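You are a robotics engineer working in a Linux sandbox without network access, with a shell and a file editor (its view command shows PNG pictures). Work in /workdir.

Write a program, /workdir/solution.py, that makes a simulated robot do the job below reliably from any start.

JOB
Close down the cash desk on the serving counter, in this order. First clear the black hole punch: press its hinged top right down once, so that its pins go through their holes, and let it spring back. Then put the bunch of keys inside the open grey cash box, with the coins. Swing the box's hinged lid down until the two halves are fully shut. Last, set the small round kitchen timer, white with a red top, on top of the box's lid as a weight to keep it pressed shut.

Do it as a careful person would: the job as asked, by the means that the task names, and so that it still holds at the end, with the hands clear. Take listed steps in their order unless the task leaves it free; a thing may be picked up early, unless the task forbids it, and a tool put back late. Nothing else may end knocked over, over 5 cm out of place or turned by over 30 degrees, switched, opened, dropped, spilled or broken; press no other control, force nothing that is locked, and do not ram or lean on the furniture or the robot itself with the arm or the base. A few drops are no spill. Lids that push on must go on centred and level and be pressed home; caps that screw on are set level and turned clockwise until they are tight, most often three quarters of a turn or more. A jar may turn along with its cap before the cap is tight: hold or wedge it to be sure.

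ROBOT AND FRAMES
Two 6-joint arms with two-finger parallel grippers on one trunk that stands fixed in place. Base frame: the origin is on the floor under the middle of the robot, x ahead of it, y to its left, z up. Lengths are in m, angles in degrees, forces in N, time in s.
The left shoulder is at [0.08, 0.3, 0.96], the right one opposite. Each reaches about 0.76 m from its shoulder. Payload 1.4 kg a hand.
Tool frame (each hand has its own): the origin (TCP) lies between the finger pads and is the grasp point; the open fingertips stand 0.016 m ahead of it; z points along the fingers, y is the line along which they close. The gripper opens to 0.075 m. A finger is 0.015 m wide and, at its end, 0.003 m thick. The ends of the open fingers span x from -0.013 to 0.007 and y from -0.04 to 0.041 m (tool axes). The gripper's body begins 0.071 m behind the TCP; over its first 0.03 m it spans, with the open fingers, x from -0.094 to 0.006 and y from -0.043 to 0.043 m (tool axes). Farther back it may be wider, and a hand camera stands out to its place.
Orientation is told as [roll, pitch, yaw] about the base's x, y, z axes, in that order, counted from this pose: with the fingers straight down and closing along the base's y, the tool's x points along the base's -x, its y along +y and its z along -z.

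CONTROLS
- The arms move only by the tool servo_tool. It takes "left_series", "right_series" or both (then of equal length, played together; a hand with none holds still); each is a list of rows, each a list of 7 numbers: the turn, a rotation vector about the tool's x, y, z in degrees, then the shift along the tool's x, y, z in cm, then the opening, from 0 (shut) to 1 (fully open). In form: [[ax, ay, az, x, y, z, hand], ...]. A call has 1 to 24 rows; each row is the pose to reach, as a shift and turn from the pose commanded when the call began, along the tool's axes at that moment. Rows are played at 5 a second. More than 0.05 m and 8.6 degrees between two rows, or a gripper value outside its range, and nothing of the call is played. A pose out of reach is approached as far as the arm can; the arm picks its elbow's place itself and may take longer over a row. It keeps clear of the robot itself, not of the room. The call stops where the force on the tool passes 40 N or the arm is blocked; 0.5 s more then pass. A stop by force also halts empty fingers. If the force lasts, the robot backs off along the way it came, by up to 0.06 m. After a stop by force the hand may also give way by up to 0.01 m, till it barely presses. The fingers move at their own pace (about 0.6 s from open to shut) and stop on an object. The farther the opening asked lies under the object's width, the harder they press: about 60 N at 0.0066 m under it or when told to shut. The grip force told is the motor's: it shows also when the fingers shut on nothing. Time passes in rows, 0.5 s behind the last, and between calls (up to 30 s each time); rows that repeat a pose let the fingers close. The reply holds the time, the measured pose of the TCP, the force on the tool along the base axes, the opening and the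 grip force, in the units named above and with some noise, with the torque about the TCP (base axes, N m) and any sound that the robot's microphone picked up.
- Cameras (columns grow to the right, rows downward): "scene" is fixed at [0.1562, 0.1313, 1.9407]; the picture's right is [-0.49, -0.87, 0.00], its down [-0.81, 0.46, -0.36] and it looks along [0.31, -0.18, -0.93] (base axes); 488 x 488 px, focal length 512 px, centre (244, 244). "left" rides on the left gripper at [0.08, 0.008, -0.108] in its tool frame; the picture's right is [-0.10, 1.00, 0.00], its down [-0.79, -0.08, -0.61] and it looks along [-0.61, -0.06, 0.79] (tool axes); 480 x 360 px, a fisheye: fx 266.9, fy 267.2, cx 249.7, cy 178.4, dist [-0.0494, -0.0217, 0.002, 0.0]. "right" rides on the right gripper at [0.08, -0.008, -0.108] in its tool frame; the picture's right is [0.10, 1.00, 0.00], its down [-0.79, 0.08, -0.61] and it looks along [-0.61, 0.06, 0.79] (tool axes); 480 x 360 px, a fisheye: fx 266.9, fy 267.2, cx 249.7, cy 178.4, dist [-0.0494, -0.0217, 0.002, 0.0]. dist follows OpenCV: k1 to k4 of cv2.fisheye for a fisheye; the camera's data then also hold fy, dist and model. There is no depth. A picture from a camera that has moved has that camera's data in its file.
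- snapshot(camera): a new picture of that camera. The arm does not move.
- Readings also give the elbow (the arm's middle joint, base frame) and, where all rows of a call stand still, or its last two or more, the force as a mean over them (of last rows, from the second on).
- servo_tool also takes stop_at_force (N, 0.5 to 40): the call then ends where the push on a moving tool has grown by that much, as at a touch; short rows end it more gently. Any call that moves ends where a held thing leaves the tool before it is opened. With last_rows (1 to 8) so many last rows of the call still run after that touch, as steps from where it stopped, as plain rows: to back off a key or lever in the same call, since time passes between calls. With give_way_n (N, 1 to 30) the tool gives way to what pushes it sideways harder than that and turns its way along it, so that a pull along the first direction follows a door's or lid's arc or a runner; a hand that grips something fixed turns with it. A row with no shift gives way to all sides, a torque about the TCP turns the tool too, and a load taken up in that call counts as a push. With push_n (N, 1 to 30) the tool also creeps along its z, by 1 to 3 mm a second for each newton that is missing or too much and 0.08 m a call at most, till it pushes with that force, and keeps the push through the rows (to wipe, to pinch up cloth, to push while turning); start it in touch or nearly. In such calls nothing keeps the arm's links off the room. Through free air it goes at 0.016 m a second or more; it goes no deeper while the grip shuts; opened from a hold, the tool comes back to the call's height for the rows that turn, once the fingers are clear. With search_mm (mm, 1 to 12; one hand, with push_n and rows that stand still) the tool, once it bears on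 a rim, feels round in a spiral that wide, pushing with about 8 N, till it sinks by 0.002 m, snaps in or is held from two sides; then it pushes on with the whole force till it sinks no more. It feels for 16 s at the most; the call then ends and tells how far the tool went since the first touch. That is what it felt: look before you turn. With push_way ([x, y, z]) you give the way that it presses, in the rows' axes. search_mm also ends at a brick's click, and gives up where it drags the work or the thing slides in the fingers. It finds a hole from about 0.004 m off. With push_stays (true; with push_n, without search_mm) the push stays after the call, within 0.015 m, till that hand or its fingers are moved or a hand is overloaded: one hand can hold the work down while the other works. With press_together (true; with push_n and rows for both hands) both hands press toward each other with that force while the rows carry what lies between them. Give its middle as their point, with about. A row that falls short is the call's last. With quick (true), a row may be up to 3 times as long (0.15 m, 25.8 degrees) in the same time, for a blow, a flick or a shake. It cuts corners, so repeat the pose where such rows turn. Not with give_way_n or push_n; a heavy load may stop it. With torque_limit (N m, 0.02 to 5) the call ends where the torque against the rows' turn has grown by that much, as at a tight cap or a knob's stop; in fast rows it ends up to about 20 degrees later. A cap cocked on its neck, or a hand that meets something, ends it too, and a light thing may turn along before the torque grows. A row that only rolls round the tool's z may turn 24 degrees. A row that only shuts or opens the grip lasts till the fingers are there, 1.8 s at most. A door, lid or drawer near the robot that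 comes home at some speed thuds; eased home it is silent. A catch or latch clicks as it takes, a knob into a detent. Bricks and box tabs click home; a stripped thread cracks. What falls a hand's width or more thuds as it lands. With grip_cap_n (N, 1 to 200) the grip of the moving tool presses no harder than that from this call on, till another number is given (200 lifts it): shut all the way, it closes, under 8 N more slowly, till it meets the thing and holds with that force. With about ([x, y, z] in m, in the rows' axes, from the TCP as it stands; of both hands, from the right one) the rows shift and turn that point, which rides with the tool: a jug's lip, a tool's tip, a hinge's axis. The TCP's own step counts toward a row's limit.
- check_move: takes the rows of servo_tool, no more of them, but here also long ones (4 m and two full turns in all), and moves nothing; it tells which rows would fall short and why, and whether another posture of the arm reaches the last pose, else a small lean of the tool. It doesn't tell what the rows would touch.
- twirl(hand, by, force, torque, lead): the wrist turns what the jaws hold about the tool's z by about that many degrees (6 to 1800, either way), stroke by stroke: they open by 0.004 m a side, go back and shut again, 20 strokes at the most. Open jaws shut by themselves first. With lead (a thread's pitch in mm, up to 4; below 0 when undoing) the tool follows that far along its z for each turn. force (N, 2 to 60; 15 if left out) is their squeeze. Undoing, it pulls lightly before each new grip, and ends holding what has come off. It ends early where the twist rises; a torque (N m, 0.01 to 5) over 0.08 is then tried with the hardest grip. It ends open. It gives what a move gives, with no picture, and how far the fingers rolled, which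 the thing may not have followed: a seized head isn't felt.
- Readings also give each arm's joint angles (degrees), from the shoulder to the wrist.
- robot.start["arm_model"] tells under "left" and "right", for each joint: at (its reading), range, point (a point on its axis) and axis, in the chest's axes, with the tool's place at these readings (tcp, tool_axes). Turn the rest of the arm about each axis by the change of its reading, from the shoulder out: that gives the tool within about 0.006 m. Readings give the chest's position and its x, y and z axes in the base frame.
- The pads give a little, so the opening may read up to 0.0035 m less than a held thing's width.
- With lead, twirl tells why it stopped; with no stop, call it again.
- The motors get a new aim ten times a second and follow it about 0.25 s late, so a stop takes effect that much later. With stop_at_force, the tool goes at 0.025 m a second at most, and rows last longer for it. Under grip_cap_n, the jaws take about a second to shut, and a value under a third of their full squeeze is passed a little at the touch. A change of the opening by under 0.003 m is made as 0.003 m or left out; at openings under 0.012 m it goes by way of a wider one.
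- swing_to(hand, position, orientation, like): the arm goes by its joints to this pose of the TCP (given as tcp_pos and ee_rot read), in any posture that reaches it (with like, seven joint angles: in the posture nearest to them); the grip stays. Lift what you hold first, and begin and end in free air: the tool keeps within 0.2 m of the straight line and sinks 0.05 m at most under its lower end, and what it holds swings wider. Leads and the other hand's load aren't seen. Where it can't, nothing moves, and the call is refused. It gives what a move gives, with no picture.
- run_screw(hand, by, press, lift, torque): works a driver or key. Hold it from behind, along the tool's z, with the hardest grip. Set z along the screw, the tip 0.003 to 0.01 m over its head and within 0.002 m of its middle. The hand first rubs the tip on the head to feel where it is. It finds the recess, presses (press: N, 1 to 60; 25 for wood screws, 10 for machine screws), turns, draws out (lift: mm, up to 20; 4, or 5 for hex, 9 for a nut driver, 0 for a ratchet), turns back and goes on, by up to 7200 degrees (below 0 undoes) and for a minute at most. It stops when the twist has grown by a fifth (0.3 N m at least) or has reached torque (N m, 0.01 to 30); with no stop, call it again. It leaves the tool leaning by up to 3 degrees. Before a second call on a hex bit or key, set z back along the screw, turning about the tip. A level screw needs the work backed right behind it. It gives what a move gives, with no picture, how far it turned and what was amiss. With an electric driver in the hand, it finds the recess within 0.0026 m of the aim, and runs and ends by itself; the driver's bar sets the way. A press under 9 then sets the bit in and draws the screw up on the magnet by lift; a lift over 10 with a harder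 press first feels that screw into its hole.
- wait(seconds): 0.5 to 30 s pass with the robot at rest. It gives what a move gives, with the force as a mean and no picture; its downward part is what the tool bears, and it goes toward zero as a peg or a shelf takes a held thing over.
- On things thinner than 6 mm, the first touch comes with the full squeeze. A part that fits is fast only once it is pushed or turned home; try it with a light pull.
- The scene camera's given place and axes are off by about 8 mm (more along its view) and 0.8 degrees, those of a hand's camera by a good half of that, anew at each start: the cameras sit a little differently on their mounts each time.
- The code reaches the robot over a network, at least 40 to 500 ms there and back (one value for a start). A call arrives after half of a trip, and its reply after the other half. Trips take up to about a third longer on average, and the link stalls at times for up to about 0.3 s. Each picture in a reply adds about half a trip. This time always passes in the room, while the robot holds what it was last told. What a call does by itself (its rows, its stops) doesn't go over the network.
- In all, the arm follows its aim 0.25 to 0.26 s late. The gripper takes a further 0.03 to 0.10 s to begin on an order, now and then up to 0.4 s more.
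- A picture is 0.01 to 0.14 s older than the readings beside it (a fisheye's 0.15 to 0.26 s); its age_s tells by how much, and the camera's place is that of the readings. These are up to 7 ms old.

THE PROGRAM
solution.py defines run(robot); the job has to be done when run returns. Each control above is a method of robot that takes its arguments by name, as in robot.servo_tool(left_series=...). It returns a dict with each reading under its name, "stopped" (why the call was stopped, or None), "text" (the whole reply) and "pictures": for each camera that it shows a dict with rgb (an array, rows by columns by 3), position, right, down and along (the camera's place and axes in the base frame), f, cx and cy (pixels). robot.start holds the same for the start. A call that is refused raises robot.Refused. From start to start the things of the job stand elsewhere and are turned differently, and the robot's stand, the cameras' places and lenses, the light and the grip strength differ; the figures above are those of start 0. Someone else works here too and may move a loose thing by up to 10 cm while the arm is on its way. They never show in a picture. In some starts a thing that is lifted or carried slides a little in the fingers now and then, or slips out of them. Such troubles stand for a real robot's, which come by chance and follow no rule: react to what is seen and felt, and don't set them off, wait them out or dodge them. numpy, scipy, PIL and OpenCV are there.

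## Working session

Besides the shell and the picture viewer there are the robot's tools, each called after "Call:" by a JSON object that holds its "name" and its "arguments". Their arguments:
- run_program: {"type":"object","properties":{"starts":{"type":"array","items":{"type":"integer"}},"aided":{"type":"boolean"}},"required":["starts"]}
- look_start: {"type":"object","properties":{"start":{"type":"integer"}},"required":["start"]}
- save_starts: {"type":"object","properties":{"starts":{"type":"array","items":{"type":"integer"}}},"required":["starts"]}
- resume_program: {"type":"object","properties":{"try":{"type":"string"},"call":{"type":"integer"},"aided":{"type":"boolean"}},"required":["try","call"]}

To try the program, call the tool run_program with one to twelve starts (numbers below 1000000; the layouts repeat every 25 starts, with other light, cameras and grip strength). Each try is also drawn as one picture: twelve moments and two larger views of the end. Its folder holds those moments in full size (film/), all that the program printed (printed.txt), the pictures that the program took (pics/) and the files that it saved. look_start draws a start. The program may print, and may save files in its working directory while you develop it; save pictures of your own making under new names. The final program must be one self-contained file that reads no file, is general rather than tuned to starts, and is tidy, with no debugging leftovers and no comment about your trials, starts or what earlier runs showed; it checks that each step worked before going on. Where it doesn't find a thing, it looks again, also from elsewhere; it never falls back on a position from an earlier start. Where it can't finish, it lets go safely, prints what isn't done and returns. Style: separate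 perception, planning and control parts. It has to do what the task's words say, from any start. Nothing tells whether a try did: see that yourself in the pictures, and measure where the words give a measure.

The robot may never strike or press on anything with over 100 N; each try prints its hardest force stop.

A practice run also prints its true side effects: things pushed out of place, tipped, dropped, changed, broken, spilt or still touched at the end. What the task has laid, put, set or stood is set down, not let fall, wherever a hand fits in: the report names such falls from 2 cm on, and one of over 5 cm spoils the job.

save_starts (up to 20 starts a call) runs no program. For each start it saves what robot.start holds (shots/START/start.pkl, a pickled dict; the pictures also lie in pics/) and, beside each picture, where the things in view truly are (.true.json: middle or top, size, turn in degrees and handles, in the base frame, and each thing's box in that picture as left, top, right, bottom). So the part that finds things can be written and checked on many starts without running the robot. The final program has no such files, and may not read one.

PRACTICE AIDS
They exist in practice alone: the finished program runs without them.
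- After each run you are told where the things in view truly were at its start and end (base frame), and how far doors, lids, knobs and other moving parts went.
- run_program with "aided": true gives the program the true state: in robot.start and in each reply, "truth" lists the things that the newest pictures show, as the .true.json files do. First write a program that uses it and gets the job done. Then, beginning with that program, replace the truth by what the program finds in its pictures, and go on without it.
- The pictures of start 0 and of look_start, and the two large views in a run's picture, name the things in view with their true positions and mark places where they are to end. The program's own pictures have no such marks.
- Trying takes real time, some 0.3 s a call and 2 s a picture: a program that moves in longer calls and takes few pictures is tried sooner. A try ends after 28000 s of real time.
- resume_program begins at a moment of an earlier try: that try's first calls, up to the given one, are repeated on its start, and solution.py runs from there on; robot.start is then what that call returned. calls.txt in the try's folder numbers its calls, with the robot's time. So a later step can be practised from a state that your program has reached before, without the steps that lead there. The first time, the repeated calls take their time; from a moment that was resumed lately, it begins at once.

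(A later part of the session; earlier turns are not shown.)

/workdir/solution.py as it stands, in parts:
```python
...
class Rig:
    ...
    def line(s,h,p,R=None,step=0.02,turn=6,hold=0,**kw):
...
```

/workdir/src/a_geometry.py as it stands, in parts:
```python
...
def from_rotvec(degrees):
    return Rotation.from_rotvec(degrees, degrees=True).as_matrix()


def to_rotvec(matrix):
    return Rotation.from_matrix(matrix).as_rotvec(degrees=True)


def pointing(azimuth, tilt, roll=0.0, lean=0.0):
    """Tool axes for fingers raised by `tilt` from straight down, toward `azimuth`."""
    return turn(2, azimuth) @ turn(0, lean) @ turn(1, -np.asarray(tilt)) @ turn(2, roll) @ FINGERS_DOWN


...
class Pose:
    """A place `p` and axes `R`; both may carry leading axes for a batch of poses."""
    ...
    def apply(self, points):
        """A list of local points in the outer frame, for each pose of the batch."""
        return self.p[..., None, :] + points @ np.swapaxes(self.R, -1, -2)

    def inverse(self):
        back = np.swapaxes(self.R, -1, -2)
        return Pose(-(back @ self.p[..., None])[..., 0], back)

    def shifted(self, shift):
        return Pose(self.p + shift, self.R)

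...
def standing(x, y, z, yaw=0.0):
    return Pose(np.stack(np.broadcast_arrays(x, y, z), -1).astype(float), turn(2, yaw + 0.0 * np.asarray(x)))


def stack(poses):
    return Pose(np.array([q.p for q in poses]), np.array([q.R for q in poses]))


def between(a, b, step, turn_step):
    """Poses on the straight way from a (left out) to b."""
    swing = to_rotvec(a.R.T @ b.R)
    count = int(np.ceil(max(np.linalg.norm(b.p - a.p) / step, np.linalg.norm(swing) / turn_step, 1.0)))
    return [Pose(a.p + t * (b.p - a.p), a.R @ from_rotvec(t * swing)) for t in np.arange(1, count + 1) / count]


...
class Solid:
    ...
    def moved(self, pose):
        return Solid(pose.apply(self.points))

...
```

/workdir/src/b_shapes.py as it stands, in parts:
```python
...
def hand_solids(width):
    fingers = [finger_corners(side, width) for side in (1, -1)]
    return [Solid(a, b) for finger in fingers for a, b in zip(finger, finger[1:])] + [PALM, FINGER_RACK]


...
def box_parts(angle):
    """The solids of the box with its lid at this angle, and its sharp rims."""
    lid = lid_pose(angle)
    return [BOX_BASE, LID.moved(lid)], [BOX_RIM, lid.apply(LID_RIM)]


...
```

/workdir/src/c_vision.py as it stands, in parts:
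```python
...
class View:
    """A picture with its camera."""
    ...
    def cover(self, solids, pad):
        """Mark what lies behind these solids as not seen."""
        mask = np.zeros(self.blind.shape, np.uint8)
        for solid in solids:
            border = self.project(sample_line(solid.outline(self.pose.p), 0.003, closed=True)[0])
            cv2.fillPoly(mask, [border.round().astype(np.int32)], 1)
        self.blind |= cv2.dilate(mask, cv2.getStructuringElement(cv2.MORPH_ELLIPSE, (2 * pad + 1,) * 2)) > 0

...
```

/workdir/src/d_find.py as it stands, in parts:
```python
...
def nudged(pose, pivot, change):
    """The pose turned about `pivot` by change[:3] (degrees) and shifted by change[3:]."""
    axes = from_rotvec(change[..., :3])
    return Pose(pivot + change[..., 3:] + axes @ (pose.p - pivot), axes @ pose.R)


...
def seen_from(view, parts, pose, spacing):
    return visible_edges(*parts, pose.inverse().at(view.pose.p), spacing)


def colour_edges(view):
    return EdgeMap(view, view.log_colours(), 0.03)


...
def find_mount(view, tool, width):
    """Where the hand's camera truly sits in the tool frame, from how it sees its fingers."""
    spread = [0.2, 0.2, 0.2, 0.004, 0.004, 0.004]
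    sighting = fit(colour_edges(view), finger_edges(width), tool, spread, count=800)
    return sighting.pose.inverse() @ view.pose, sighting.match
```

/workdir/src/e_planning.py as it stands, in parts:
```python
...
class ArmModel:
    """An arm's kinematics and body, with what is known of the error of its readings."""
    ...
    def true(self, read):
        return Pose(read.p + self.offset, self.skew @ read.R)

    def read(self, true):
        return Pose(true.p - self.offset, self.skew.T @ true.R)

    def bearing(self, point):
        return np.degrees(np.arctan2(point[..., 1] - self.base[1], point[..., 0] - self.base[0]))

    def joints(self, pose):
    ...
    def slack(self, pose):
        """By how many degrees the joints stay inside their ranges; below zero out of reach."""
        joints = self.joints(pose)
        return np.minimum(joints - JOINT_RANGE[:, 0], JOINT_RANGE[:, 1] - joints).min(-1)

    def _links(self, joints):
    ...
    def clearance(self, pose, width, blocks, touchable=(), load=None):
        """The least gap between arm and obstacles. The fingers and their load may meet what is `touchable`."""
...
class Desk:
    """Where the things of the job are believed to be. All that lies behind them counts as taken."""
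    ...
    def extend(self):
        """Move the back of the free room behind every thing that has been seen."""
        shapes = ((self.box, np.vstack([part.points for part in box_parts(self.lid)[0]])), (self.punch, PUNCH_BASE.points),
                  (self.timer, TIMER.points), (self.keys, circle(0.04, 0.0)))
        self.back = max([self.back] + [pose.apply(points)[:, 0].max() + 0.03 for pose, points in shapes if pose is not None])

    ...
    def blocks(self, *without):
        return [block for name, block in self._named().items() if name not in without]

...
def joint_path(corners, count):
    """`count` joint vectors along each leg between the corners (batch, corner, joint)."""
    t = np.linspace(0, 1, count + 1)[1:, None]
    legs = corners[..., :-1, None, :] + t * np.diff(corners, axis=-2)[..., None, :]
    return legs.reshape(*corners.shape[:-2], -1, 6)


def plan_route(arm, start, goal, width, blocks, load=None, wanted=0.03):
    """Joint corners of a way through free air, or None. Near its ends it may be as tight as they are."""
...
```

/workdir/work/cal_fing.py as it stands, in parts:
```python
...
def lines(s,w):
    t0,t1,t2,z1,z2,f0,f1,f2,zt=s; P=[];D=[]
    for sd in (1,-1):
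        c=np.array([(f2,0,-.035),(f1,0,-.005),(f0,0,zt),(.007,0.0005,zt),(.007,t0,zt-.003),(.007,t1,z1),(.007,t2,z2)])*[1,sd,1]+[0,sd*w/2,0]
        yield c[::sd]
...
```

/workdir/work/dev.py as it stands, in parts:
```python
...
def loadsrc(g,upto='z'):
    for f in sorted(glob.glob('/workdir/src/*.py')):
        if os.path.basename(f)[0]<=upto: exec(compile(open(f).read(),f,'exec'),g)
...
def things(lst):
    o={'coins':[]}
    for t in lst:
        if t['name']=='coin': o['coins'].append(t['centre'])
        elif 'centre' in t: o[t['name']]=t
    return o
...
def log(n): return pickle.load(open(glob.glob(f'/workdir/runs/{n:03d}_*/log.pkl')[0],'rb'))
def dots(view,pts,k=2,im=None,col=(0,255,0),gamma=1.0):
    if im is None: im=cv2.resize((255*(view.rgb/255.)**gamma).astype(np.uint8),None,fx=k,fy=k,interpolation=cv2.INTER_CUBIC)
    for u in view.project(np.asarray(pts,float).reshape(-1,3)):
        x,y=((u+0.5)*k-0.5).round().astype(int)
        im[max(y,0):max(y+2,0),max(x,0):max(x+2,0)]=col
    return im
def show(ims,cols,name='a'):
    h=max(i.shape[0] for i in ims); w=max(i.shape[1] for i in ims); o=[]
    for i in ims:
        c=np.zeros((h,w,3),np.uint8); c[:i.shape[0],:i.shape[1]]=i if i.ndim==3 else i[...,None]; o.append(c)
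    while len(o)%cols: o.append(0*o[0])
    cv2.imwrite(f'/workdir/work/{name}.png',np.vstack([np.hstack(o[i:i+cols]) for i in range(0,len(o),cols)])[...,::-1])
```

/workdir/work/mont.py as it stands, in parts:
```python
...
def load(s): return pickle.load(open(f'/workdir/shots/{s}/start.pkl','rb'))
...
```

```bash
cd /workdir; cat > src/g_arm.py <<'EOF'


# ======================================================================================
# Control
# ======================================================================================

class Trouble(Exception):
    """A step cannot go on as planned."""


class Arm:
    """Moves one arm and keeps its last readings."""

    def __init__(self, robot, hand):
        self.robot, self.hand = robot, hand
        self.model = ArmModel(hand)
        self.reply = robot.start
        self.aim = self.reading
        self.opening = FULL_OPENING
        self.mount = None
        self.heard = ""

    @property
    def reading(self):
        axes = Rotation.from_euler("xyz", self.reply[f"{self.hand}_ee_rot"], degrees=True).as_matrix()
        return Pose(np.array(self.reply[f"{self.hand}_tcp_pos"]), axes @ FINGERS_DOWN)

    @property
    def pose(self):
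        return self.model.true(self.reading)

    @property
    def width(self):
        return self.reply[f"{self.hand}_width"]

    @property
    def force(self):
        return np.array(self.reply[f"{self.hand}_contact_force"])

    def play(self, aims, opening=None, **options):
        """Command these poses, row by row; tells whether all rows ran."""
        if opening is not None:
            self.opening = opening
        for first in range(0, len(aims), 24):
            part = aims[first:first + 24]
            steps = [self.aim.inverse() @ aim for aim in part]
            rows = [[*to_rotvec(s.R).tolist(), *(100 * s.p).tolist(), float(self.opening / FULL_OPENING)] for s in steps]
            self.reply = self.robot.servo_tool(**{f"{self.hand}_series": rows}, **options)
            self.heard += "".join(line for line in self.reply["text"].splitlines() if line.startswith("heard"))
            self.aim = self.reading if self.reply["stopped"] else part[-1]
            if self.reply["stopped"]:
                return False
        return True

    def follow(self, poses, step=0.01, opening=None, **options):
        """Go through these true poses on straight lines."""
        aims = [self.aim]
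        for pose in poses:
            aims += between(aims[-1], self.model.read(pose), step, 250 * step)
        return self.play(aims[1:], opening, **options)

    def settle(self, goal, tolerance=0.0015):
        """Take out what friction in the joints leaves between the tool and its goal."""
        for _ in range(4):
            miss, swing = goal.p - self.pose.p, to_rotvec(goal.R @ self.pose.R.T)
            if np.linalg.norm(miss) < tolerance and np.linalg.norm(swing) < 1.0:
                return
            aim = Pose(self.aim.p + 0.8 * miss, from_rotvec(0.8 * swing) @ self.aim.R)
            self.play(between(self.aim, aim, 0.008, 3.0))

    def travel(self, goal, blocks, opening=None, load=None):
        """Go to `goal` through free air."""
        width = max(self.width, opening or 0.0)
        corners = plan_route(self.model, self.pose, goal, width, blocks, load)
        if corners is None:
            raise Trouble(f"the {self.hand} arm has no free way")
        for leg in zip(corners, corners[1:]):
            count = 1 + int(np.linalg.norm((leg[1] - leg[0]) * JOINT_LEVERS) / 0.02 + np.abs(leg[1] - leg[0]).max() / 20)
            poses = self.model.pose(joint_path(np.array(leg), count))
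            if not self.follow([poses[i] for i in range(count)], 0.028, opening):
                raise Trouble(f"the {self.hand} arm was stopped on its way: {self.reply['stopped']}")
EOF
cat > work/e4.py <<'EOF'
import pickle
def truth(r):
    return {t['name']:t for t in r.get('truth',[]) if 'centre' in t}
def run(robot):
    T=truth(robot.start); P=lambda n,y=0: standing(*T[n]['centre'][:2],.88,T[n]['yaw']+y) if n in T else None
    desk=Desk(P('cash box'),LID_OPEN,P('hole punch',90),P('kitchen timer'),P('bunch of keys')); desk.extend()
    arms={h:Arm(robot,h) for h in SIDES}; L=[('start',robot.start)]
    park=lambda h: Pose(np.array([0.23,0.42*SIDES[h],1.02]),pointing(20*SIDES[h],15))
    for h,a in arms.items():
        a.follow([a.pose.shifted([-0.02,0,0.04]),park(h)],0.025)
    L.append(('scene',robot.snapshot(camera='scene')))
    for h,a in arms.items():
        n=20000; c=desk.box.at([0,0.01,0.06])
        R=pointing(a.model.bearing(c)+RNG.uniform(-50,50,n),RNG.uniform(0,65,n),RNG.uniform(-100,100,n))
        loc=np.c_[RNG.uniform(0,.04,n),RNG.uniform(-.09,.09,n),RNG.uniform(.09,.2,n)]
        Q=Pose(c-(R@loc[...,None])[...,0],R)
        Q=Q[a.model.slack(Q)>5]; Q=Q[a.model.clearance(Q,.075,desk.blocks())>.035]
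        q=a.model.joints(Q); idx=[0]
        for _ in range(13): idx.append(np.linalg.norm(q[:,None]-q[idx],axis=-1).min(1).argmax())
        while idx:
            i=min(idx,key=lambda i:np.linalg.norm(q[i]-a.model.joints(a.pose))); idx.remove(i)
            a.travel(Q[i],desk.blocks()); e=(Q[i].p-a.pose.p)*1000
            L.append((h,{**a.reply,**robot.snapshot(camera=h)}))
            print(h,q[i].round(),e.round(1),to_rotvec(Q[i].R@a.pose.R.T).round(1))
        a.travel(park(h),desk.blocks())
    pickle.dump(L,open('log.pkl','wb'))
EOF
cat src/*.py work/e4.py > solution.py; python3 -c "import ast;ast.parse(open('solution.py').read())"
```

```text
(no output)
```

Call:
{"name": "run_program", "arguments": {"starts": [0,3], "aided": true}}

```text
start 0: the program ran to its end; ended at 188 s after 75 calls; force stops 0; side effects: none; picture: runs/007_start0/film.png
truly, at the start (base frame, m): hole punch lever middle [0.51, 0.26, 0.938], turned to -0.0 degrees (shut 0.0, open 16.0); bunch of keys middle [0.481, -0.286, 0.883], turned 82.0 degrees; cash box top [0.507, -0.05, 0.884], turned -93.0 degrees; cash box lid middle [0.637, -0.056, 1.014], turned to 105.0 degrees (shut 0.0, open 105.0); kitchen timer middle [0.489, 0.132, 0.897], turned -92.0 degrees; hole punch middle [0.52, 0.26, 0.899], turned -90.0 degrees; coin middle [0.484, -0.126, 0.885], turned -109.0 degrees; dial middle [0.489, 0.132, 0.928], turned to 0.0 degrees (shut 0.0, open 355.0); coin middle [0.483, -0.076, 0.885], turned -69.0 degrees; coin middle [0.534, -0.124, 0.885], turned 91.0 degrees; coin middle [0.533, -0.074, 0.885], turned 131.0 degrees; cash box middle [0.507, -0.05, 0.906], turned -93.0 degrees; coin middle [0.481, -0.026, 0.885], turned -29.0 degrees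; coin middle [0.48, 0.024, 0.885], turned 11.0 degrees; card reader cancel key middle [0.64, -0.411, 0.905], slid to -0.0 (shut 0.0, open 0.002); coin middle [0.53, 0.026, 0.885], turned -149.0 degrees
truly, at the end (base frame, m): hole punch lever middle [0.51, 0.26, 0.938], turned to -0.0 degrees (shut 0.0, open 16.0); bunch of keys middle [0.481, -0.286, 0.883], turned 82.0 degrees; cash box top [0.507, -0.05, 0.884], turned -93.0 degrees; cash box lid middle [0.637, -0.056, 1.014], turned to 105.0 degrees (shut 0.0, open 105.0); kitchen timer middle [0.489, 0.132, 0.897], turned -92.0 degrees; hole punch middle [0.52, 0.26, 0.899], turned -90.0 degrees; dial middle [0.489, 0.132, 0.928], turned to 0.0 degrees (shut 0.0, open 355.0); coin middle [0.484, -0.126, 0.885], turned -109.0 degrees; card reader enter key middle [0.635, -0.443, 0.905], slid to -0.0 (shut 0.0, open 0.002); card reader cancel key middle [0.64, -0.411, 0.905], slid to -0.0 (shut 0.0, open 0.002); coin middle [0.534, -0.124, 0.885], turned 91.0 degrees; coin middle [0.483, -0.076, 0.885], turned -69.0 degrees
truly, parts that move: hole punch lever turns from 0 (shut) to 16 (open) degrees: -0 at the start, -0 to -0 on the way, -0 at the end; cash box lid turns from 0 (shut) to 105 (open) degrees: 105 at the start, 105 to 105 on the way, 105 at the end; dial turns from 0 (shut) to 355 (open) degrees: 0 at the start, 0 to 0 on the way, 0 at the end; card reader cancel key slides from 0 (shut) to 2 (open) mm: -0 at the start, -0 to -0 on the way, -0 at the end; card reader enter key slides from 0 (shut) to 2 (open) mm: -0 at the start, -0 to -0 on the way, -0 at the end; coffee machine switch turns from -7 (shut) to 7 (open) degrees: -7 at the start, -7 to -7 on the way, -7 at the end; card reader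 five key slides from 0 (shut) to 2 (open) mm: -0 at the start, -0 to -0 on the way, -0 at the end
left [-12.  11.  98.  18. -38. -27.] [ 3.7 -3.   0. ] [-0.2 -0.5 -0.5]
left [ -8.  42.  52.  58. -61. -18.] [ 0.5  1.2 -2.3] [-0.4  0.9 -0. ]
left [-27.  37.  35.  77. -15.  23.] [-2.7 -0.8  5.4] [-0.1 -0.2  0.2]
left [-10.  21.  84.  29. -50.  53.] [-1.   1.1  5.2] [-0.8 -0.6 -0.1]
left [-19.  -9. 137.  -7. -16.  55.] [-1.6 -1.1  2.9] [-0.  -0.7  0.1]
left [-48. -19. 150. -10.  26. 103.] [-1.5  0.  -0.3] [-0.2 -0.1  0.2]
left [-38.   1.  92.  56.   9. 100.] [ 1.3 -0.2 -0.1] [ 0.1  0.6 -0.1]
left [-46.  46.  31.  76.  35.  95.] [ 0.7 -0.5 -2.2] [ 0.6  0.  -0.1]
left [-48.   3. 107.  15.  30.  10.] [-0.6  0.1  3.2] [-0.5 -0.6 -0.6]
left [-35. -17. 148. -15. -15. -68.] [-0.5  1.7  1.2] [-0.2 -0.7 -0.3]
left [-45.   3. 104.  32.   0. -93.] [ 0.1 -2.2 -0.1] [ 0.6 -0.2 -0.3]
left [  -9.   10.   99.   36.  -57. -112.] [1.5 1.4 1.3] [-0.1 -0.3 -0.2]
left [-10.  41.  37.  78. -57. -97.] [-0.9 -1.7 -3.3] [-0.2  0.9 -0. ]
left [-37.  31.  57.  62. -12. -59.] [-2.2 -1.3  5.7] [-0.3 -0.4  0.3]
right [29. -5. 98. 48. 14. 39.] [1.8 5.  2.3] [ 0.2 -0.4  0.7]
right [ 28. -22. 128.  15.  -3. -17.] [ 0.6 -0.2  0.4] [ 0.5 -0.5 -0.6]
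right [ 36.  14.  89.  32. -23. -59.] [ 1.9  1.2 -1.1] [-0.1  0.3 -0.2]
right [  41.   28.   49.   74.  -33. -113.] [ 1.3  0.7 -2.3] [-0.3  0.1 -0. ]
right [ 17.  45.  31.  80.  15. -64.] [-2.3 -2.1 -2.5] [-0.1  1.3  0.4]
right [ 47.  31.  46.  77. -40.  -6.] [-0.4 -1.2  7.4] [ 0.3 -1.2  0.1]
right [ 39.  42.  32.  80. -14.  66.] [ 0.9  0.  -1.6] [-0.2  0.5  0.3]
right [ 31.  13.  84.  66.   3. 108.] [ 0.5 -1.3  3.6] [ 0.4 -0.2  0.2]
right [ 2. 33. 49. 73. 56. 98.] [ 1.6  0.4 -1.2] [ 0.5  0.6 -0.1]
right [ -6.  -2. 118.  47.  59. 111.] [0.1 0.3 1.9] [ 0.6 -1.   0.2]
right [-13.  41.  73.  61.  63.   0.] [ 1.8 -1.1 -1.9] [ 0.6  0.6 -0.3]
right [-14.   0. 131.   2.  53. -24.] [ 0.9 -1.3  1.4] [-0.1 -0.6 -0.5]
right [ 21. -33. 156.  -7.   2. -98.] [-0.1  0.5  0.1] [ 0.4 -0.2  0. ]
right [ 48. -17. 151. -17. -16.  47.] [-1.  -0.8 -5.1] [-0.9  0.4 -0.1]

start 3: the program ran to its end; ended at 182 s after 74 calls; force stops 0; side effects: none; picture: runs/007_start3/film.png
truly, at the start (base frame, m): hole punch lever middle [0.51, 0.16, 0.938], turned to -0.0 degrees (shut 0.0, open 16.0); bunch of keys middle [0.532, -0.506, 0.883], turned -152.0 degrees; cash box top [0.522, -0.209, 0.884], turned -176.0 degrees; cash box lid middle [0.532, -0.339, 1.014], turned to 105.0 degrees (shut 0.0, open 105.0); kitchen timer middle [0.559, 0.036, 0.897], turned 26.0 degrees; coin middle [0.444, -0.195, 0.885], turned 168.0 degrees; coin middle [0.501, -0.237, 0.885], turned 48.0 degrees; coin middle [0.494, -0.188, 0.885], turned -152.0 degrees; cash box middle [0.522, -0.209, 0.906], turned -176.0 degrees; coin middle [0.55, -0.23, 0.885], turned 88.0 degrees; coin middle [0.543, -0.181, 0.885], turned -112.0 degrees; hole punch middle [0.52, 0.16, 0.899],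 turned -90.0 degrees; coin middle [0.6, -0.223, 0.885], turned 128.0 degrees; coin middle [0.593, -0.174, 0.885], turned -72.0 degrees; desk bell middle [0.57, 0.52, 0.911], turned 90.0 degrees; guest pager middle [0.67, 0.25, 0.89], turned -90.0 degrees
truly, at the end (base frame, m): hole punch lever middle [0.51, 0.16, 0.938], turned to -0.0 degrees (shut 0.0, open 16.0); bunch of keys middle [0.532, -0.506, 0.883], turned -152.0 degrees; cash box top [0.522, -0.209, 0.884], turned -176.0 degrees; cash box lid middle [0.532, -0.339, 1.014], turned to 105.0 degrees (shut 0.0, open 105.0); kitchen timer middle [0.559, 0.036, 0.897], turned 26.0 degrees; coin middle [0.451, -0.244, 0.885], turned 8.0 degrees; coin middle [0.444, -0.195, 0.885], turned 168.0 degrees; coin middle [0.501, -0.237, 0.885], turned 48.0 degrees; coin middle [0.494, -0.188, 0.885], turned -152.0 degrees; desk bell middle [0.57, 0.52, 0.911], turned 90.0 degrees; cash box middle [0.522, -0.209, 0.906], turned -176.0 degrees; coin middle [0.55, -0.23, 0.885], turned 88.0 degrees; coin middle [0.543, -0.181, 0.885], turned -112.0 degrees; hole punch middle [0.52, 0.16, 0.899], turned -90.0 degrees; coin middle [0.6, -0.223, 0.885], turned 128.0 degrees; card reader cancel key middle [0.64, -0.511, 0.905], slid to -0.0 (shut 0.0, open 0.002)
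truly, parts that move: hole punch lever turns from 0 (shut) to 16 (open) degrees: -0 at the start, -0 to -0 on the way, -0 at the end; cash box lid turns from 0 (shut) to 105 (open) degrees: 105 at the start, 105 to 105 on the way, 105 at the end; dial turns from 0 (shut) to 355 (open) degrees: 0 at the start, 0 to 0 on the way, 0 at the end; card reader cancel key slides from 0 (shut) to 2 (open) mm: -0 at the start, -0 to -0 on the way, -0 at the end; card reader enter key slides from 0 (shut) to 2 (open) mm: -0 at the start, -0 to -0 on the way, -0 at the end; coffee machine switch turns from -7 (shut) to 7 (open) degrees: -7 at the start, -7 to -7 on the way, -7 at the end
left [-33.  17.  96.   9. -13.  16.] [ 0.4 -4.   0.1] [-0.2 -0.1 -0.3]
left [-46.  42.  57.  23.  -3.  -8.] [-0.9 -2.2 -4.3] [ 1.   0.2 -0.2]
left [-48.  37.  56.  43.  17.  41.] [-2.  -0.7 10.2] [-0.8 -0.6  0. ]
left [-45.  16.  87.  38.   6.  92.] [0.2 1.6 4.2] [-1.1 -0.3  0.3]
left [-31.  42.  65.  15. -30.  76.] [ 3.4  0.3 -1.8] [-0.2 -0.5 -0.4]
left [-45.  42.  31.  66.   3. 102.] [-1.3 -1.  -0.3] [-0.   0.1  0.2]
left [-26.  53.  34.  47. -46.  16.] [ 1.8  1.2 -7. ] [ 0.2  0.2 -0.4]
left [-44.  44.  33.  65. -26. -39.] [-2.2  0.5  4.4] [-0.1 -0.7 -0.2]
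left [ -40.   45.   34.   74.  -24. -108.] [0.5 3.2 3.4] [ 0.1 -0.2  0.1]
left [ -27.   34.   68.   36.  -53. -102.] [-0.7  1.8  7.6] [-0.8 -0.6  0. ]
left [-46.  26.  77.  24. -11. -67.] [-1.3 -0.7  6.7] [-0.6 -0.5  0.1]
left [-45.   8. 111.  -1. -23. -39.] [0.  1.2 4.7] [-0.8 -0.1  0.3]
left [ -36.   14.  115.   -2.  -29. -110.] [ 0.8  1.8 -5.9] [ 0.4  0.3 -0.2]
left [-41.   8. 128. -15.  -3.  96.] [-0.7  0.1  4.1] [-0.9 -0.3  0.2]
right [ -3. -21. 111.  39.  25.  60.] [ 0.6  2.1 -2.1] [ 0.1 -0.1  0.7]
right [  1.   8.  71.  81.  19. 112.] [ 0.9  0.5 -0.6] [-0.6  0.   0.4]
right [18. 11. 65. 71. -5. -3.] [1.5 1.8 0.5] [ 0.1 -0.3 -0.3]
right [ 46.  43.  47.  83. -55. -30.] [ 0.9  0.8 -2.5] [-0.6  0.   0.2]
right [ 47.  22.  80.  70. -63. -97.] [-1.3 -0.1  4.2] [ 0.3 -0.7  0.1]
right [  9.  35.  40.  82.  -6. -85.] [-0.2 -0.1 -2.8] [-0.   0.5 -0. ]
right [ -6. -11.  98.  59.   9. -82.] [-0.3  0.1  1.6] [ 0.1 -0.6  0.2]
right [-12. -47. 158.   7.  18. -87.] [-0.5  0.2  0.1] [ 0.1 -0.5 -0.3]
right [-28. -34. 146.  14.  34. -16.] [0.  0.1 2.1] [-0.  -0.1  0.1]
right [ 42. -18. 121.  30. -52. -37.] [0.2 2.  2.5] [ 0.2 -0.4  0.1]
right [ 46.  14.  91.  51. -61.  32.] [-0.5  1.2  1.5] [-0.8  0.1  0.1]
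right [ 45. -16. 140.   9. -38.  43.] [-0.6  0.1 -0. ] [ 0.5 -0.1  0.3]
right [-13. -54. 166.  13.  36. 112.] [-0.8  0.1 -1.1] [-0.  -0.5  0.3]
right [  34.  -45.  152.   19.  -40. -113.] [-0.5  0.3  2.2] [-0.1 -0.2 -0.2]
```

```bash
cd /workdir/work; cat > an_err.py <<'EOF'
from dev import *; loadsrc(globals(),'e')
np.set_printoptions(precision=1,suppress=True,linewidth=200,sign=' ')
def tool(r,h): return Pose(np.array(r[h+'_tcp_pos']),Rotation.from_euler('xyz',r[h+'_ee_rot'],degrees=True).as_matrix()@FINGERS_DOWN)
out={}
for s in (0,3):
    L=pickle.load(open(f'../runs/007_start{s}/log.pkl','rb')); T=things(L[0][1]['truth'])
    box=standing(*T['cash box']['centre'][:2],.88,T['cash box']['yaw']); ims=[]
    for h in SIDES:
        v=View(L[0][1]['pictures'][h]); t=tool(L[0][1],h); mount,m=find_mount(v,t,.075); m0=t.inverse()@v.pose
        print(s,h,'mount',(mount.p-m0.p)*1000,to_rotvec(mount.R@m0.R.T),round(m,2)); D=[]
        for tag,r in L:
            if tag!=h: continue
            v=View(r['pictures'][h]); t=tool(r,h); v.pose=t@mount
            v.cover([x.moved(t) for x in hand_solids(.075)],4)
            rows,cols=np.indices(v.blind.shape); v.blind|=np.hypot(cols-v.centre[0],rows-v.centre[1])>268
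            E=colour_edges(v); M=seen_from(v,box_parts(105),box,.008)
            f=fit(E,M,box,[2.5,2.5,2.5,.006,.006,.006],t.p,count=800)
            M=seen_from(v,box_parts(105),f.pose,.006)
            f=fit(E,M,f.pose,[1,1,1,.003,.003,.003],t.p,blurs=(2.,1.,1.))
            tt=box@f.pose.inverse()@t; q=ArmModel(h).joints(t)
            w=to_rotvec(tt.R@t.R.T)
            print(q.round(),'dp',(tt.p-t.p)*1000,'rot',w,'tool',t.R.T@w,f'{f.match:.2f} {f.share:.2f}')
            D.append((q,t.p,t.R,tt.p,tt.R,f.match,f.share))
            if len(D)<=6: ims.append(dots(v,f.pose.apply(M[0]),.85)[::-1,::-1])
        out[s,h]=D
    show(ims,4,'ab'[s>0])
pickle.dump(out,open('err.pkl','wb'))
EOF
OMP_NUM_THREADS=1 python3 an_err.py
```

```text
0 left mount [ 5.2 -2.3 -6.5] [-0.2  0.1  0.1] 0.41
[-11.  11.  99.  18. -38. -27.] dp [-5.3  4.7 -3.9] rot [ 1.   1.8  2.4] tool [-1.6  1.9 -2. ] 0.53 0.90
[ -8.  41.  52.  58. -61. -18.] dp [-6.1  1.3 -2.7] rot [ 1.8  1.9  1.5] tool [-1.8  1.2 -2.2] 0.56 0.80
[-27.  37.  36.  76. -15.  23.] dp [ 1.1  6.  -3.3] rot [ 1.8  2.1  0.9] tool [-1.9  1.9 -1.1] 0.56 0.72
[-11.  22.  83.  30. -49.  53.] dp [ 3.4 -2.8 -5.8] rot [ 1.4  2.9  0.7] tool [-2.3  0.4 -2.3] 0.53 0.68
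[-18.  -9. 137.  -7. -16.  55.] dp [-3.3  2.4 -4.2] rot [ 1.1  2.1  1.5] tool [-2.6  0.  -1.1] 0.51 0.82
[-48. -19. 150. -10.  25. 103.] dp [-14.   -3.7   4.4] rot [ 1.   2.8  1.5] tool [-3.  -1.2 -0.6] 0.58 0.82
[-38.   1.  93.  55.   9. 101.] dp [-5.4  2.5  4.9] rot [ 1.6  2.2  1.3] tool [-2.7 -1.1 -0.7] 0.54 0.85
[-46.  45.  32.  76.  35.  96.] dp [-3.8  6.6 -4.9] rot [ 0.9 -0.4  0.3] tool [-0.1 -1.   0.3] 0.56 0.75
[-48.   4. 107.  16.  30.  10.] dp [ 2.3  4.9 -6.6] rot [ 1.1  0.8  1.1] tool [-1.3  1.3  0.2] 0.59 0.84
[-35. -16. 147. -14. -14. -67.] dp [ 2.   5.1 -8.4] rot [ 1.2  0.8  1. ] tool [ 0.8  1.5 -0.3] 0.48 0.84
[-44.   3. 104.  32.  -0. -92.] dp [ 0.1  7.2  2.1] rot [ 2.4  1.6  1.3] tool [ 2.9  1.2 -0.6] 0.59 0.63
[  -9.   10.  100.   36.  -57. -111.] dp [-0.5  1.3 -7.2] rot [ 0.9  1.4  0.9] tool [ 0.9  0.8 -1.5] 0.55 0.81
[-10.  41.  37.  78. -57. -97.] dp [-1.8  5.8 -6.3] rot [ 0.8  1.2  1.2] tool [ 0.1  1.  -1.6] 0.51 0.83
[-37.  32.  57.  62. -12. -59.] dp [-1.3 12.4 -4.9] rot [ 1.2  0.8  0.9] tool [ 0.6  1.4 -0.9] 0.56 0.71
0 right mount [-0.4  0.3 -3. ] [-0.2  0.1  0.1] 0.55
[29. -5. 98. 48. 14. 39.] dp [ -0.9  -7.5 -16.5] rot [-3.1  2.6  1.6] tool [-2.5  3.4 -1.2] 0.52 0.77
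[ 28. -22. 127.  16.  -3. -16.] dp [  0.8  -5.2 -18.4] rot [-4.1  3.5  2.3] tool [ 0.5  4.9 -3.1] 0.57 0.92
[ 36.  13.  90.  31. -23. -59.] dp [  2.5 -12.  -21.2] rot [-4.5  3.4  2.7] tool [ 2.8  2.7 -4.9] 0.63 0.62
[  41.   27.   50.   74.  -32. -113.] dp [  4.   -8.4 -12.8] rot [-4.3  5.2  1.9] tool [ 5.  -0.9 -5. ] 0.66 0.71
[ 17.  44.  33.  78.  15. -65.] dp [ -8.3  -7.2 -13.9] rot [-1.8  3.7  1.8] tool [ 3.9  2.1 -0.8] 0.60 0.68
[ 47.  32.  46.  78. -39.  -6.] dp [  3.4 -11.4  -7.4] rot [-4.5  4.5  1.7] tool [-0.5  4.  -5.1] 0.55 0.75
[ 39.  41.  34.  80. -15.  66.] dp [ -1.4 -11.   -8.9] rot [-3.3  3.2  2.1] tool [-3.7  1.2 -3.2] 0.60 0.66
[  31.   13.   84.   66.    3.  108.] dp [  1.9  -6.7 -11.6] rot [-2.6  4.7  2.4] tool [-4.9 -2.5 -1.9] 0.63 0.44
[  2.  32.  50.  73.  55.  98.] dp [ 3.   0.1 -8.1] rot [-0.2  3.2  1.7] tool [-3.  -1.1  1.7] 0.51 0.81
[ -6.  -2. 117.  47.  58. 111.] dp [ 2.4  2.  -6. ] rot [-0.2  2.8  1.5] tool [-2.6 -0.9  1.5] 0.52 0.86
[-13.  40.  73.  61.  62.   1.] dp [-1.5  1.3  0.2] rot [ 0.6  1.8 -0. ] tool [-0.2  0.8  1.7] 0.52 0.74
[-14.   1. 131.   3.  53. -24.] dp [  1.4   2.3 -10.2] rot [-0.2  2.4  1. ] tool [ 0.9  2.2  1. ] 0.54 0.85
[ 21. -33. 155.  -6.   2. -98.] dp [ -0.1   3.  -17.1] rot [-3.5  4.7  0.4] tool [ 5.6 -1.1 -1.4] 0.61 0.81
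[ 48. -18. 150. -17. -15.  47.] dp [  9.6 -10.6 -18.5] rot [-5.4  2.6  2. ] tool [-4.3  2.6 -3.9] 0.56 0.81
3 left mount [-4.9  1.4  5.2] [-0.1  0.   0.1] 0.55
[-33.  16.  97.   9. -13.  16.] dp [-0.   7.1 -1.5] rot [ 1.   0.7  0.2] tool [-0.7  1.1  0.1] 0.63 0.90
[-46.  41.  58.  21.  -3.  -7.] dp [-0.8  5.2 -5.8] rot [ 0.7  0.2  0.4] tool [-0.4  0.7  0.1] 0.61 0.82
[-48.  38.  56.  43.  17.  41.] dp [-0.3  2.9 -7.5] rot [ 0.2 -0.1  0.2] tool [-0.3 -0.1 -0. ] 0.50 0.75
[-45.  16.  86.  39.   7.  92.] dp [-0.2  2.  -5.1] rot [ 0.8  0.7 -0.2] tool [-1.   0.1  0.3] 0.60 0.62
[-31.  42.  66.  15. -29.  77.] dp [ 0.2 -0.7 -5.7] rot [ 0.4  0.9  0.3] tool [-0.8  0.  -0.7] 0.56 0.57
[-44.  42.  31.  66.   2. 102.] dp [ 6.4  4.4 -3.2] rot [ 1.3  1.8 -0.5] tool [-2.2  0.1  0.3] 0.64 0.62
[-26.  52.  34.  47. -46.  17.] dp [-3.9  2.2 -0.6] rot [ 1.3  0.9  0.5] tool [-1.2  0.8 -0.8] 0.56 0.80
[-44.  46.  32.  66. -26. -39.] dp [ 1.4  6.  -3.5] rot [ 0.6  0.7 -0.1] tool [ 0.6  0.7 -0.4] 0.60 0.85
[ -40.   45.   35.   73.  -24. -107.] dp [-1.4  2.4 -0.3] rot [ 1.1  0.9 -0.4] tool [ 1.4 -0.4 -0.2] 0.56 0.65
[ -27.   35.   67.   36.  -52. -102.] dp [-2.3  3.8  1.6] rot [ 1.6  0.8  0. ] tool [ 1.6  0.5 -0.8] 0.59 0.73
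[-46.  27.  77.  24. -11. -68.] dp [ 1.3  5.5 -2.5] rot [ 1.1  0.7 -0.3] tool [ 1.3  0.5  0.1] 0.53 0.79
[-45.   9. 111.  -1. -23. -40.] dp [-0.   5.9 -2.3] rot [ 0.8  0.8 -0.5] tool [ 1.   0.6 -0.2] 0.61 0.86
[ -37.   13.  115.   -2.  -29. -110.] dp [ 0.   5.3  1.1] rot [ 1.4  1.  -0.5] tool [ 1.7 -0.7 -0.2] 0.60 0.69
[-41.   8. 128. -14.  -3.  95.] dp [ 0.5  3.3 -3.6] rot [ 0.7  1.2  0.2] tool [-1.4 -0.1 -0.4] 0.58 0.61
3 right mount [ 0.4 -0.  -2.6] [ 0.1 -0.  -0.1] 0.52
[ -3. -21. 111.  39.  24.  60.] dp [ -1.8  -1.1 -14.1] rot [ 1.8  3.9 -4. ] tool [-0.7  3.   5.1] 0.53 0.86
[   0.    7.   71.   81.   20.  112.] dp [-0.2 -7.6 -1.5] rot [-0.5  5.2 -3. ] tool [-4.3 -0.1  4.3] 0.63 0.75
[18. 10. 65. 71. -5. -2.] dp [-6.9  0.8 -4.5] rot [-1.3  2.4 -4.1] tool [ 2.8  2.9  2.9] 0.63 0.78
[ 46.  42.  47.  83. -54. -30.] dp [ 1.2 -5.4 -0.9] rot [-2.  -1.2 -1.7] tool [ 2.8  0.   0.3] 0.60 0.65
[ 47.  22.  79.  70. -63. -97.] dp [ 5.5 -0.7  1.6] rot [-1.  -0.6 -2.4] tool [ 1.9 -1.7  0.7] 0.53 0.85
[  9.  35.  40.  82.  -6. -85.] dp [-2.3  1.2 -5. ] rot [-0.6  2.9 -3.3] tool [ 3.4 -1.2  2.6] 0.62 0.66
[ -6. -11.  98.  60.   8. -82.] dp [ 2.1  0.7 -7.2] rot [ 1.   4.1 -3.7] tool [ 3.8 -1.   4. ] 0.62 0.71
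[-12. -46. 157.   7.  19. -86.] dp [  6.3   3.3 -11.2] rot [ 2.6  4.  -3.3] tool [ 3.3 -1.9  4.4] 0.61 0.75
[-28. -34. 146.  14.  34. -16.] dp [-10.4   3.2 -15.5] rot [-1.2 -0.5 -1.3] tool [ 1.2 -1.2 -0.4] 0.35 0.92
[ 41. -18. 121.  30. -52. -37.] dp [ 2.8 -1.1 -8.4] rot [-0.8  0.  -2.9] tool [ 2.9 -0.2  0.6] 0.58 0.84
[ 45.  13.  91.  50. -60.  32.] dp [ 4.7 -0.7 -1.8] rot [-1.6 -0.9 -2.5] tool [ 1.4  2.8  0.3] 0.60 0.73
[ 45. -15. 139.   9. -39.  43.] dp [ 3.3 -5.4 -8.4] rot [-0.7  0.8 -2.7] tool [ 0.   2.7  0.8] 0.64 0.69
[-12. -53. 165.  13.  35. 112.] dp [  4.5  -2.8 -17.5] rot [ 2.2  3.9 -2.3] tool [-2.4  0.3  4.4] 0.47 0.60
[  34.  -45.  153.   18.  -39. -112.] dp [ 5.7 -0.  -9.2] rot [-0.1  1.8 -3.5] tool [ 1.8 -3.2  1.2] 0.60 0.74
```

View /workdir/work/b.png

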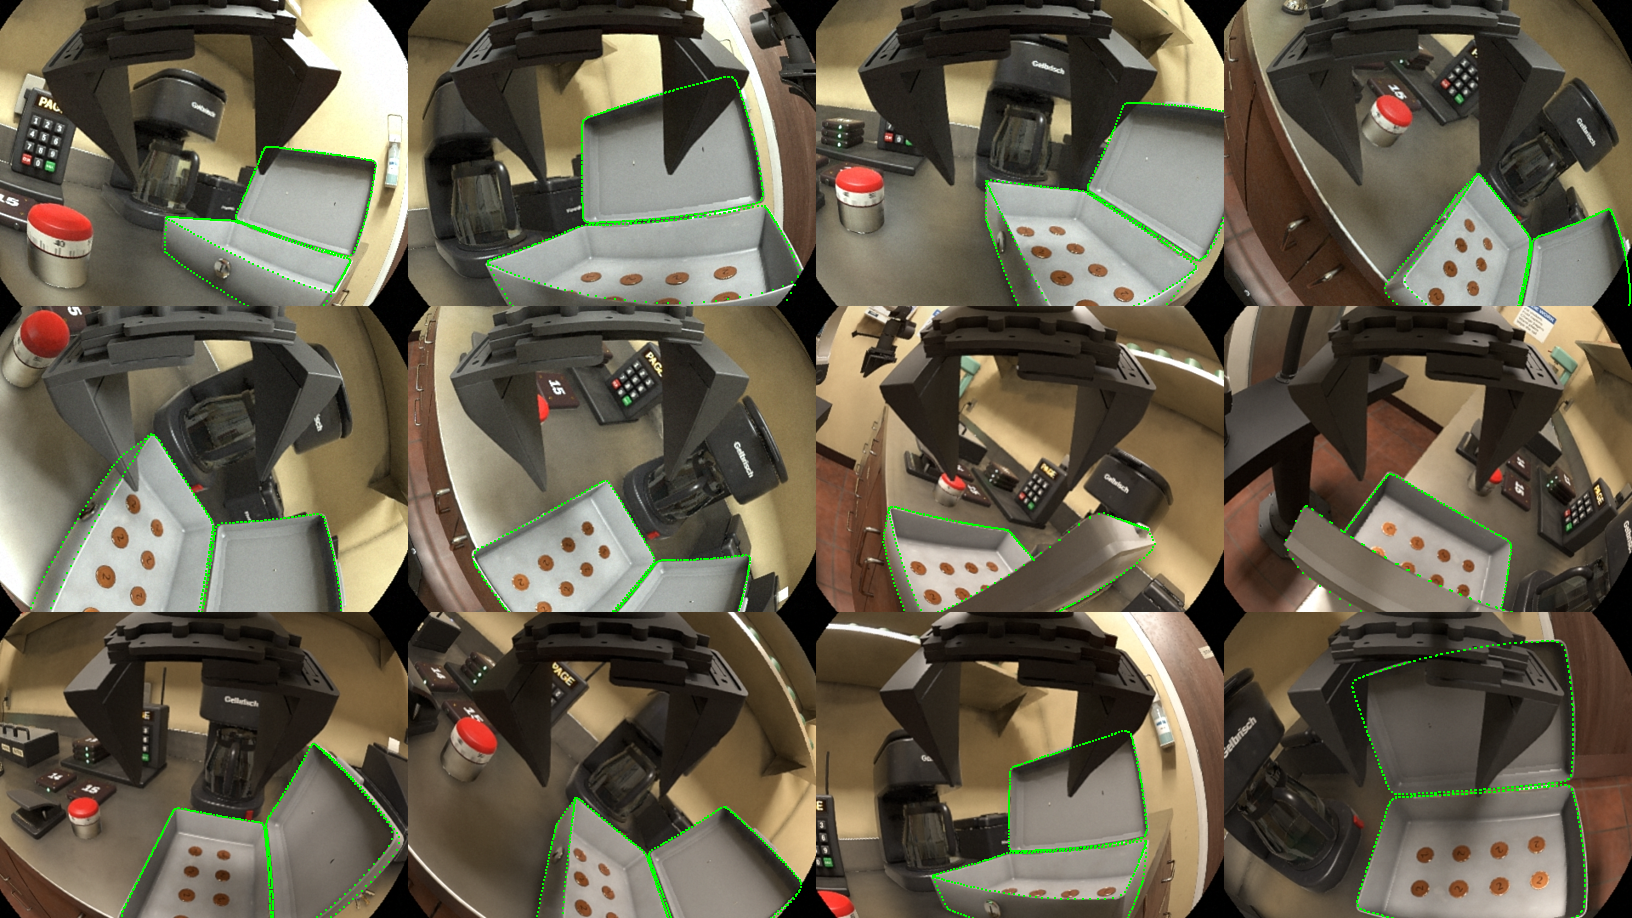

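```bash
cd /workdir/work; cat > an_err2.py <<'EOF'
from dev import *; loadsrc(globals(),'e')
from scipy.optimize import least_squares
np.set_printoptions(precision=1,suppress=True,linewidth=200,sign=' ')
out=pickle.load(open('err.pkl','rb'))
def grav(a,q):
    def U(q):
        P,b=a._links(q); return 9.81*(0.6*b[...,0,2]+0.6*b[...,6,2]+0.4*b[...,8,2]+0.7*P.at([-.04,0,-.11])[...,2])
    return np.stack([(U(q+np.eye(6)[j]*.01)-U(q))/np.radians(.01) for j in range(6)],-1)
for key,D in out.items():
    D=[d for d in D if d[5]>.45]; a=ArmModel(key[1])
    q=np.array([d[0] for d in D]); TT=Pose(np.array([d[3] for d in D]),np.array([d[4] for d in D])); G=grav(a,q)
    def res(x,use):
        x=x.reshape(-1,6); k=dict(zip(use,x)); z=np.zeros(6)
        qq=q+k.get('off',z)*2+k.get('gain',z)*(q-q.mean(0))/60-k.get('sag',z)*G*[1,.3,.3,1,1,1]
        P=a.pose(qq); t=k.get('tool',z); P=P@Pose(t[3:]*.004,from_rotvec(t[:3]*2))
        b=k.get('base',z); P=nudged(P,a.base,np.r_[b[:3]*1,b[3:]*.004])
        e=np.c_[(P.p-TT.p)*1000,to_rotvec(P.R@TT.R.swapaxes(1,2))]
        return e
    for use in (['off'],['off','sag'],['off','tool'],['off','base'],['off','gain'],['off','sag','tool'],['off','sag','tool','base']):
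        r=least_squares(lambda x:np.r_[(res(x,use)/[2,2,2,.4,.4,.4]).ravel(),x],np.zeros(6*len(use)),loss='soft_l1')
        e=res(r.x,use); print(key,use,'rms',np.sqrt((e**2).mean(0)),r.x.reshape(-1,6).round(1).tolist() if len(use)<=2 else '')
EOF
OMP_NUM_THREADS=1 python3 an_err2.py
```

```text
Traceback (most recent call last):
  File "/workdir/work/an_err2.py", line 20, in <module>
    r=least_squares(lambda x:np.r_[(res(x,use)/[2,2,2,.4,.4,.4]).ravel(),x],np.zeros(6*len(use)),loss='soft_l1')
  File "/workdir/work/an_err2.py", line 20, in <lambda>
    r=least_squares(lambda x:np.r_[(res(x,use)/[2,2,2,.4,.4,.4]).ravel(),x],np.zeros(6*len(use)),loss='soft_l1')
                                    ~~~^^^^^^^
  File "/workdir/work/an_err2.py", line 16, in res
    b=k.get('base',z); P=nudged(P,a.base,np.r_[b[:3]*1,b[3:]*.004])
                         ~~~~~~^^^^^^^^^^^^^^^^^^^^^^^^^^^^^^^^^^^^
  File "/workdir/src/d_find.py", line 18, in nudged
    return Pose(pivot + change[..., 3:] + axes @ (pose.p - pivot), axes @ pose.R)
                                          ~~~~~^~~~~~~~~~~~~~~~~~
ValueError: matmul: Input operand 1 has a mismatch in its core dimension 0, with gufunc signature (n?,k),(k,m?)->(n?,m?) (size 14 is different from 3)
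```

```bash
cd /workdir/work; sed -i 's/P=nudged(P,a.base,np.r_\[b\[:3\]\*1,b\[3:\]\*.004\])/P=nudged(standing(0,0,0),a.base,np.r_[b[:3]*1,b[3:]*.004])@P/' an_err2.py; OMP_NUM_THREADS=1 python3 an_err2.py
```

```text
(0, 'left') ['off'] rms [ 5.   3.2  3.9  0.4  0.8  0.5] [[0.0, 0.2, -0.3, 1.0, 0.5, 0.3]]
(0, 'left') ['off', 'sag'] rms [ 4.9  3.2  3.6  0.4  0.8  0.4] [[0.0, 0.0, -0.4, 0.7, 0.5, 0.3], [-0.0, 0.2, 0.0, 0.9, 1.0, -0.1]]
(0, 'left') ['off', 'tool'] rms [ 4.9  2.2  3.5  0.4  0.7  0.4] [[0.0, 0.2, -0.4, 1.1, 0.5, 0.2], [-0.3, 0.1, -0.1, 0.7, -0.1, -0.1]]
(0, 'left') ['off', 'base'] rms [ 4.7  3.1  3.7  0.4  0.8  0.4] [[0.2, -0.1, -0.3, 0.9, 0.5, 0.1], [0.3, 1.0, 0.1, -0.7, -0.5, 0.7]]
(0, 'left') ['off', 'gain'] rms [ 4.9  3.   3.7  0.4  0.7  0.5] [[0.0, 0.2, -0.4, 1.1, 0.6, 0.2], [-0.3, 0.1, -0.1, -0.3, -0.6, 0.2]]
(0, 'left') ['off', 'sag', 'tool'] rms [ 5.   2.1  3.3  0.4  0.7  0.4] 
(0, 'left') ['off', 'sag', 'tool', 'base'] rms [ 4.8  2.   3.2  0.4  0.7  0.4] 
(0, 'right') ['off'] rms [ 4.   4.1  4.7  0.3  0.6  0.6] [[-0.4, 1.2, -1.0, 2.1, 0.3, 1.4]]
(0, 'right') ['off', 'sag'] rms [ 3.6  4.3  2.7  0.3  0.6  0.6] [[-0.4, 2.0, -1.6, 2.3, 0.3, 1.4], [0.0, -0.7, 0.6, -0.4, -0.0, -0.1]]
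(0, 'right') ['off', 'tool'] rms [ 3.4  2.7  4.3  0.3  0.7  0.5] [[-0.4, 1.0, -1.2, 2.5, 0.3, 0.9], [-0.1, -0.1, -0.6, 0.5, -0.5, 1.5]]
(0, 'right') ['off', 'base'] rms [ 2.7  2.   2.4  0.2  0.6  0.5] [[-0.2, -0.1, 0.1, 2.1, 0.4, 1.3], [-0.5, 0.5, -0.1, 3.1, 0.2, -0.0]]
(0, 'right') ['off', 'gain'] rms [ 2.8  2.6  3.   0.2  0.6  0.7] [[-0.4, 1.6, -1.4, 2.3, 0.4, 1.5], [-1.3, -0.8, 0.7, 0.8, -0.4, 0.1]]
(0, 'right') ['off', 'sag', 'tool'] rms [ 3.2  2.9  2.7  0.3  0.7  0.5] 
(0, 'right') ['off', 'sag', 'tool', 'base'] rms [ 2.2  1.8  2.3  0.2  0.5  0.4] 
(3, 'left') ['off'] rms [ 2.3  2.1  2.5  0.5  0.4  0.3] [[0.1, 0.1, -0.1, 0.7, -0.0, -0.1]]
(3, 'left') ['off', 'sag'] rms [ 2.3  2.1  2.4  0.5  0.4  0.3] [[0.2, -0.1, 0.0, 0.5, -0.0, -0.2], [0.0, 0.2, -0.2, 0.3, 0.1, -0.1]]
(3, 'left') ['off', 'tool'] rms [ 2.4  2.1  2.4  0.5  0.4  0.3] [[0.1, 0.1, -0.1, 0.7, 0.0, -0.1], [0.1, -0.1, 0.1, 0.1, 0.1, -0.1]]
(3, 'left') ['off', 'base'] rms [ 2.1  1.9  2.5  0.4  0.4  0.3] [[-0.0, -0.3, 0.1, 0.4, -0.0, 0.1], [0.8, 0.5, -0.0, 0.5, 0.8, 0.8]]
(3, 'left') ['off', 'gain'] rms [ 2.2  2.   2.5  0.5  0.4  0.3] [[0.2, 0.0, -0.1, 0.7, -0.0, -0.2], [-0.4, 0.3, -0.0, -0.2, -0.2, 0.1]]
(3, 'left') ['off', 'sag', 'tool'] rms [ 2.4  2.   2.3  0.5  0.4  0.3] 
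(3, 'left') ['off', 'sag', 'tool', 'base'] rms [ 2.4  1.9  2.1  0.4  0.4  0.3] 
(3, 'right') ['off'] rms [ 4.2  3.6  5.1  0.4  0.5  0.5] [[0.1, 1.0, -0.6, 1.3, -1.0, -1.7]]
(3, 'right') ['off', 'sag'] rms [ 3.8  3.4  3.6  0.4  0.6  0.5] [[0.1, 1.6, -0.8, 1.5, -0.9, -1.6], [-0.0, -0.7, 0.3, -1.1, -1.6, -0.1]]
(3, 'right') ['off', 'tool'] rms [ 2.6  2.   5.6  0.3  0.5  0.5] [[0.2, 0.8, -0.9, 1.7, -0.9, -1.0], [0.3, -0.1, 0.7, 0.7, 0.5, 1.3]]
(3, 'right') ['off', 'base'] rms [ 2.5  2.9  2.3  0.3  0.5  0.5] [[-0.0, 0.4, 0.0, 1.5, -0.8, -1.7], [-0.0, -0.8, -0.0, 2.3, 1.2, -0.5]]
(3, 'right') ['off', 'gain'] rms [ 3.4  3.3  2.4  0.4  0.5  0.5] [[0.1, 1.3, -1.0, 1.3, -0.9, -1.6], [-0.5, -0.3, 1.6, 2.5, 0.4, 0.2]]
(3, 'right') ['off', 'sag', 'tool'] rms [ 2.8  2.   3.9  0.3  0.6  0.5] 
(3, 'right') ['off', 'sag', 'tool', 'base'] rms [ 1.8  1.6  2.1  0.3  0.4  0.4] 
```

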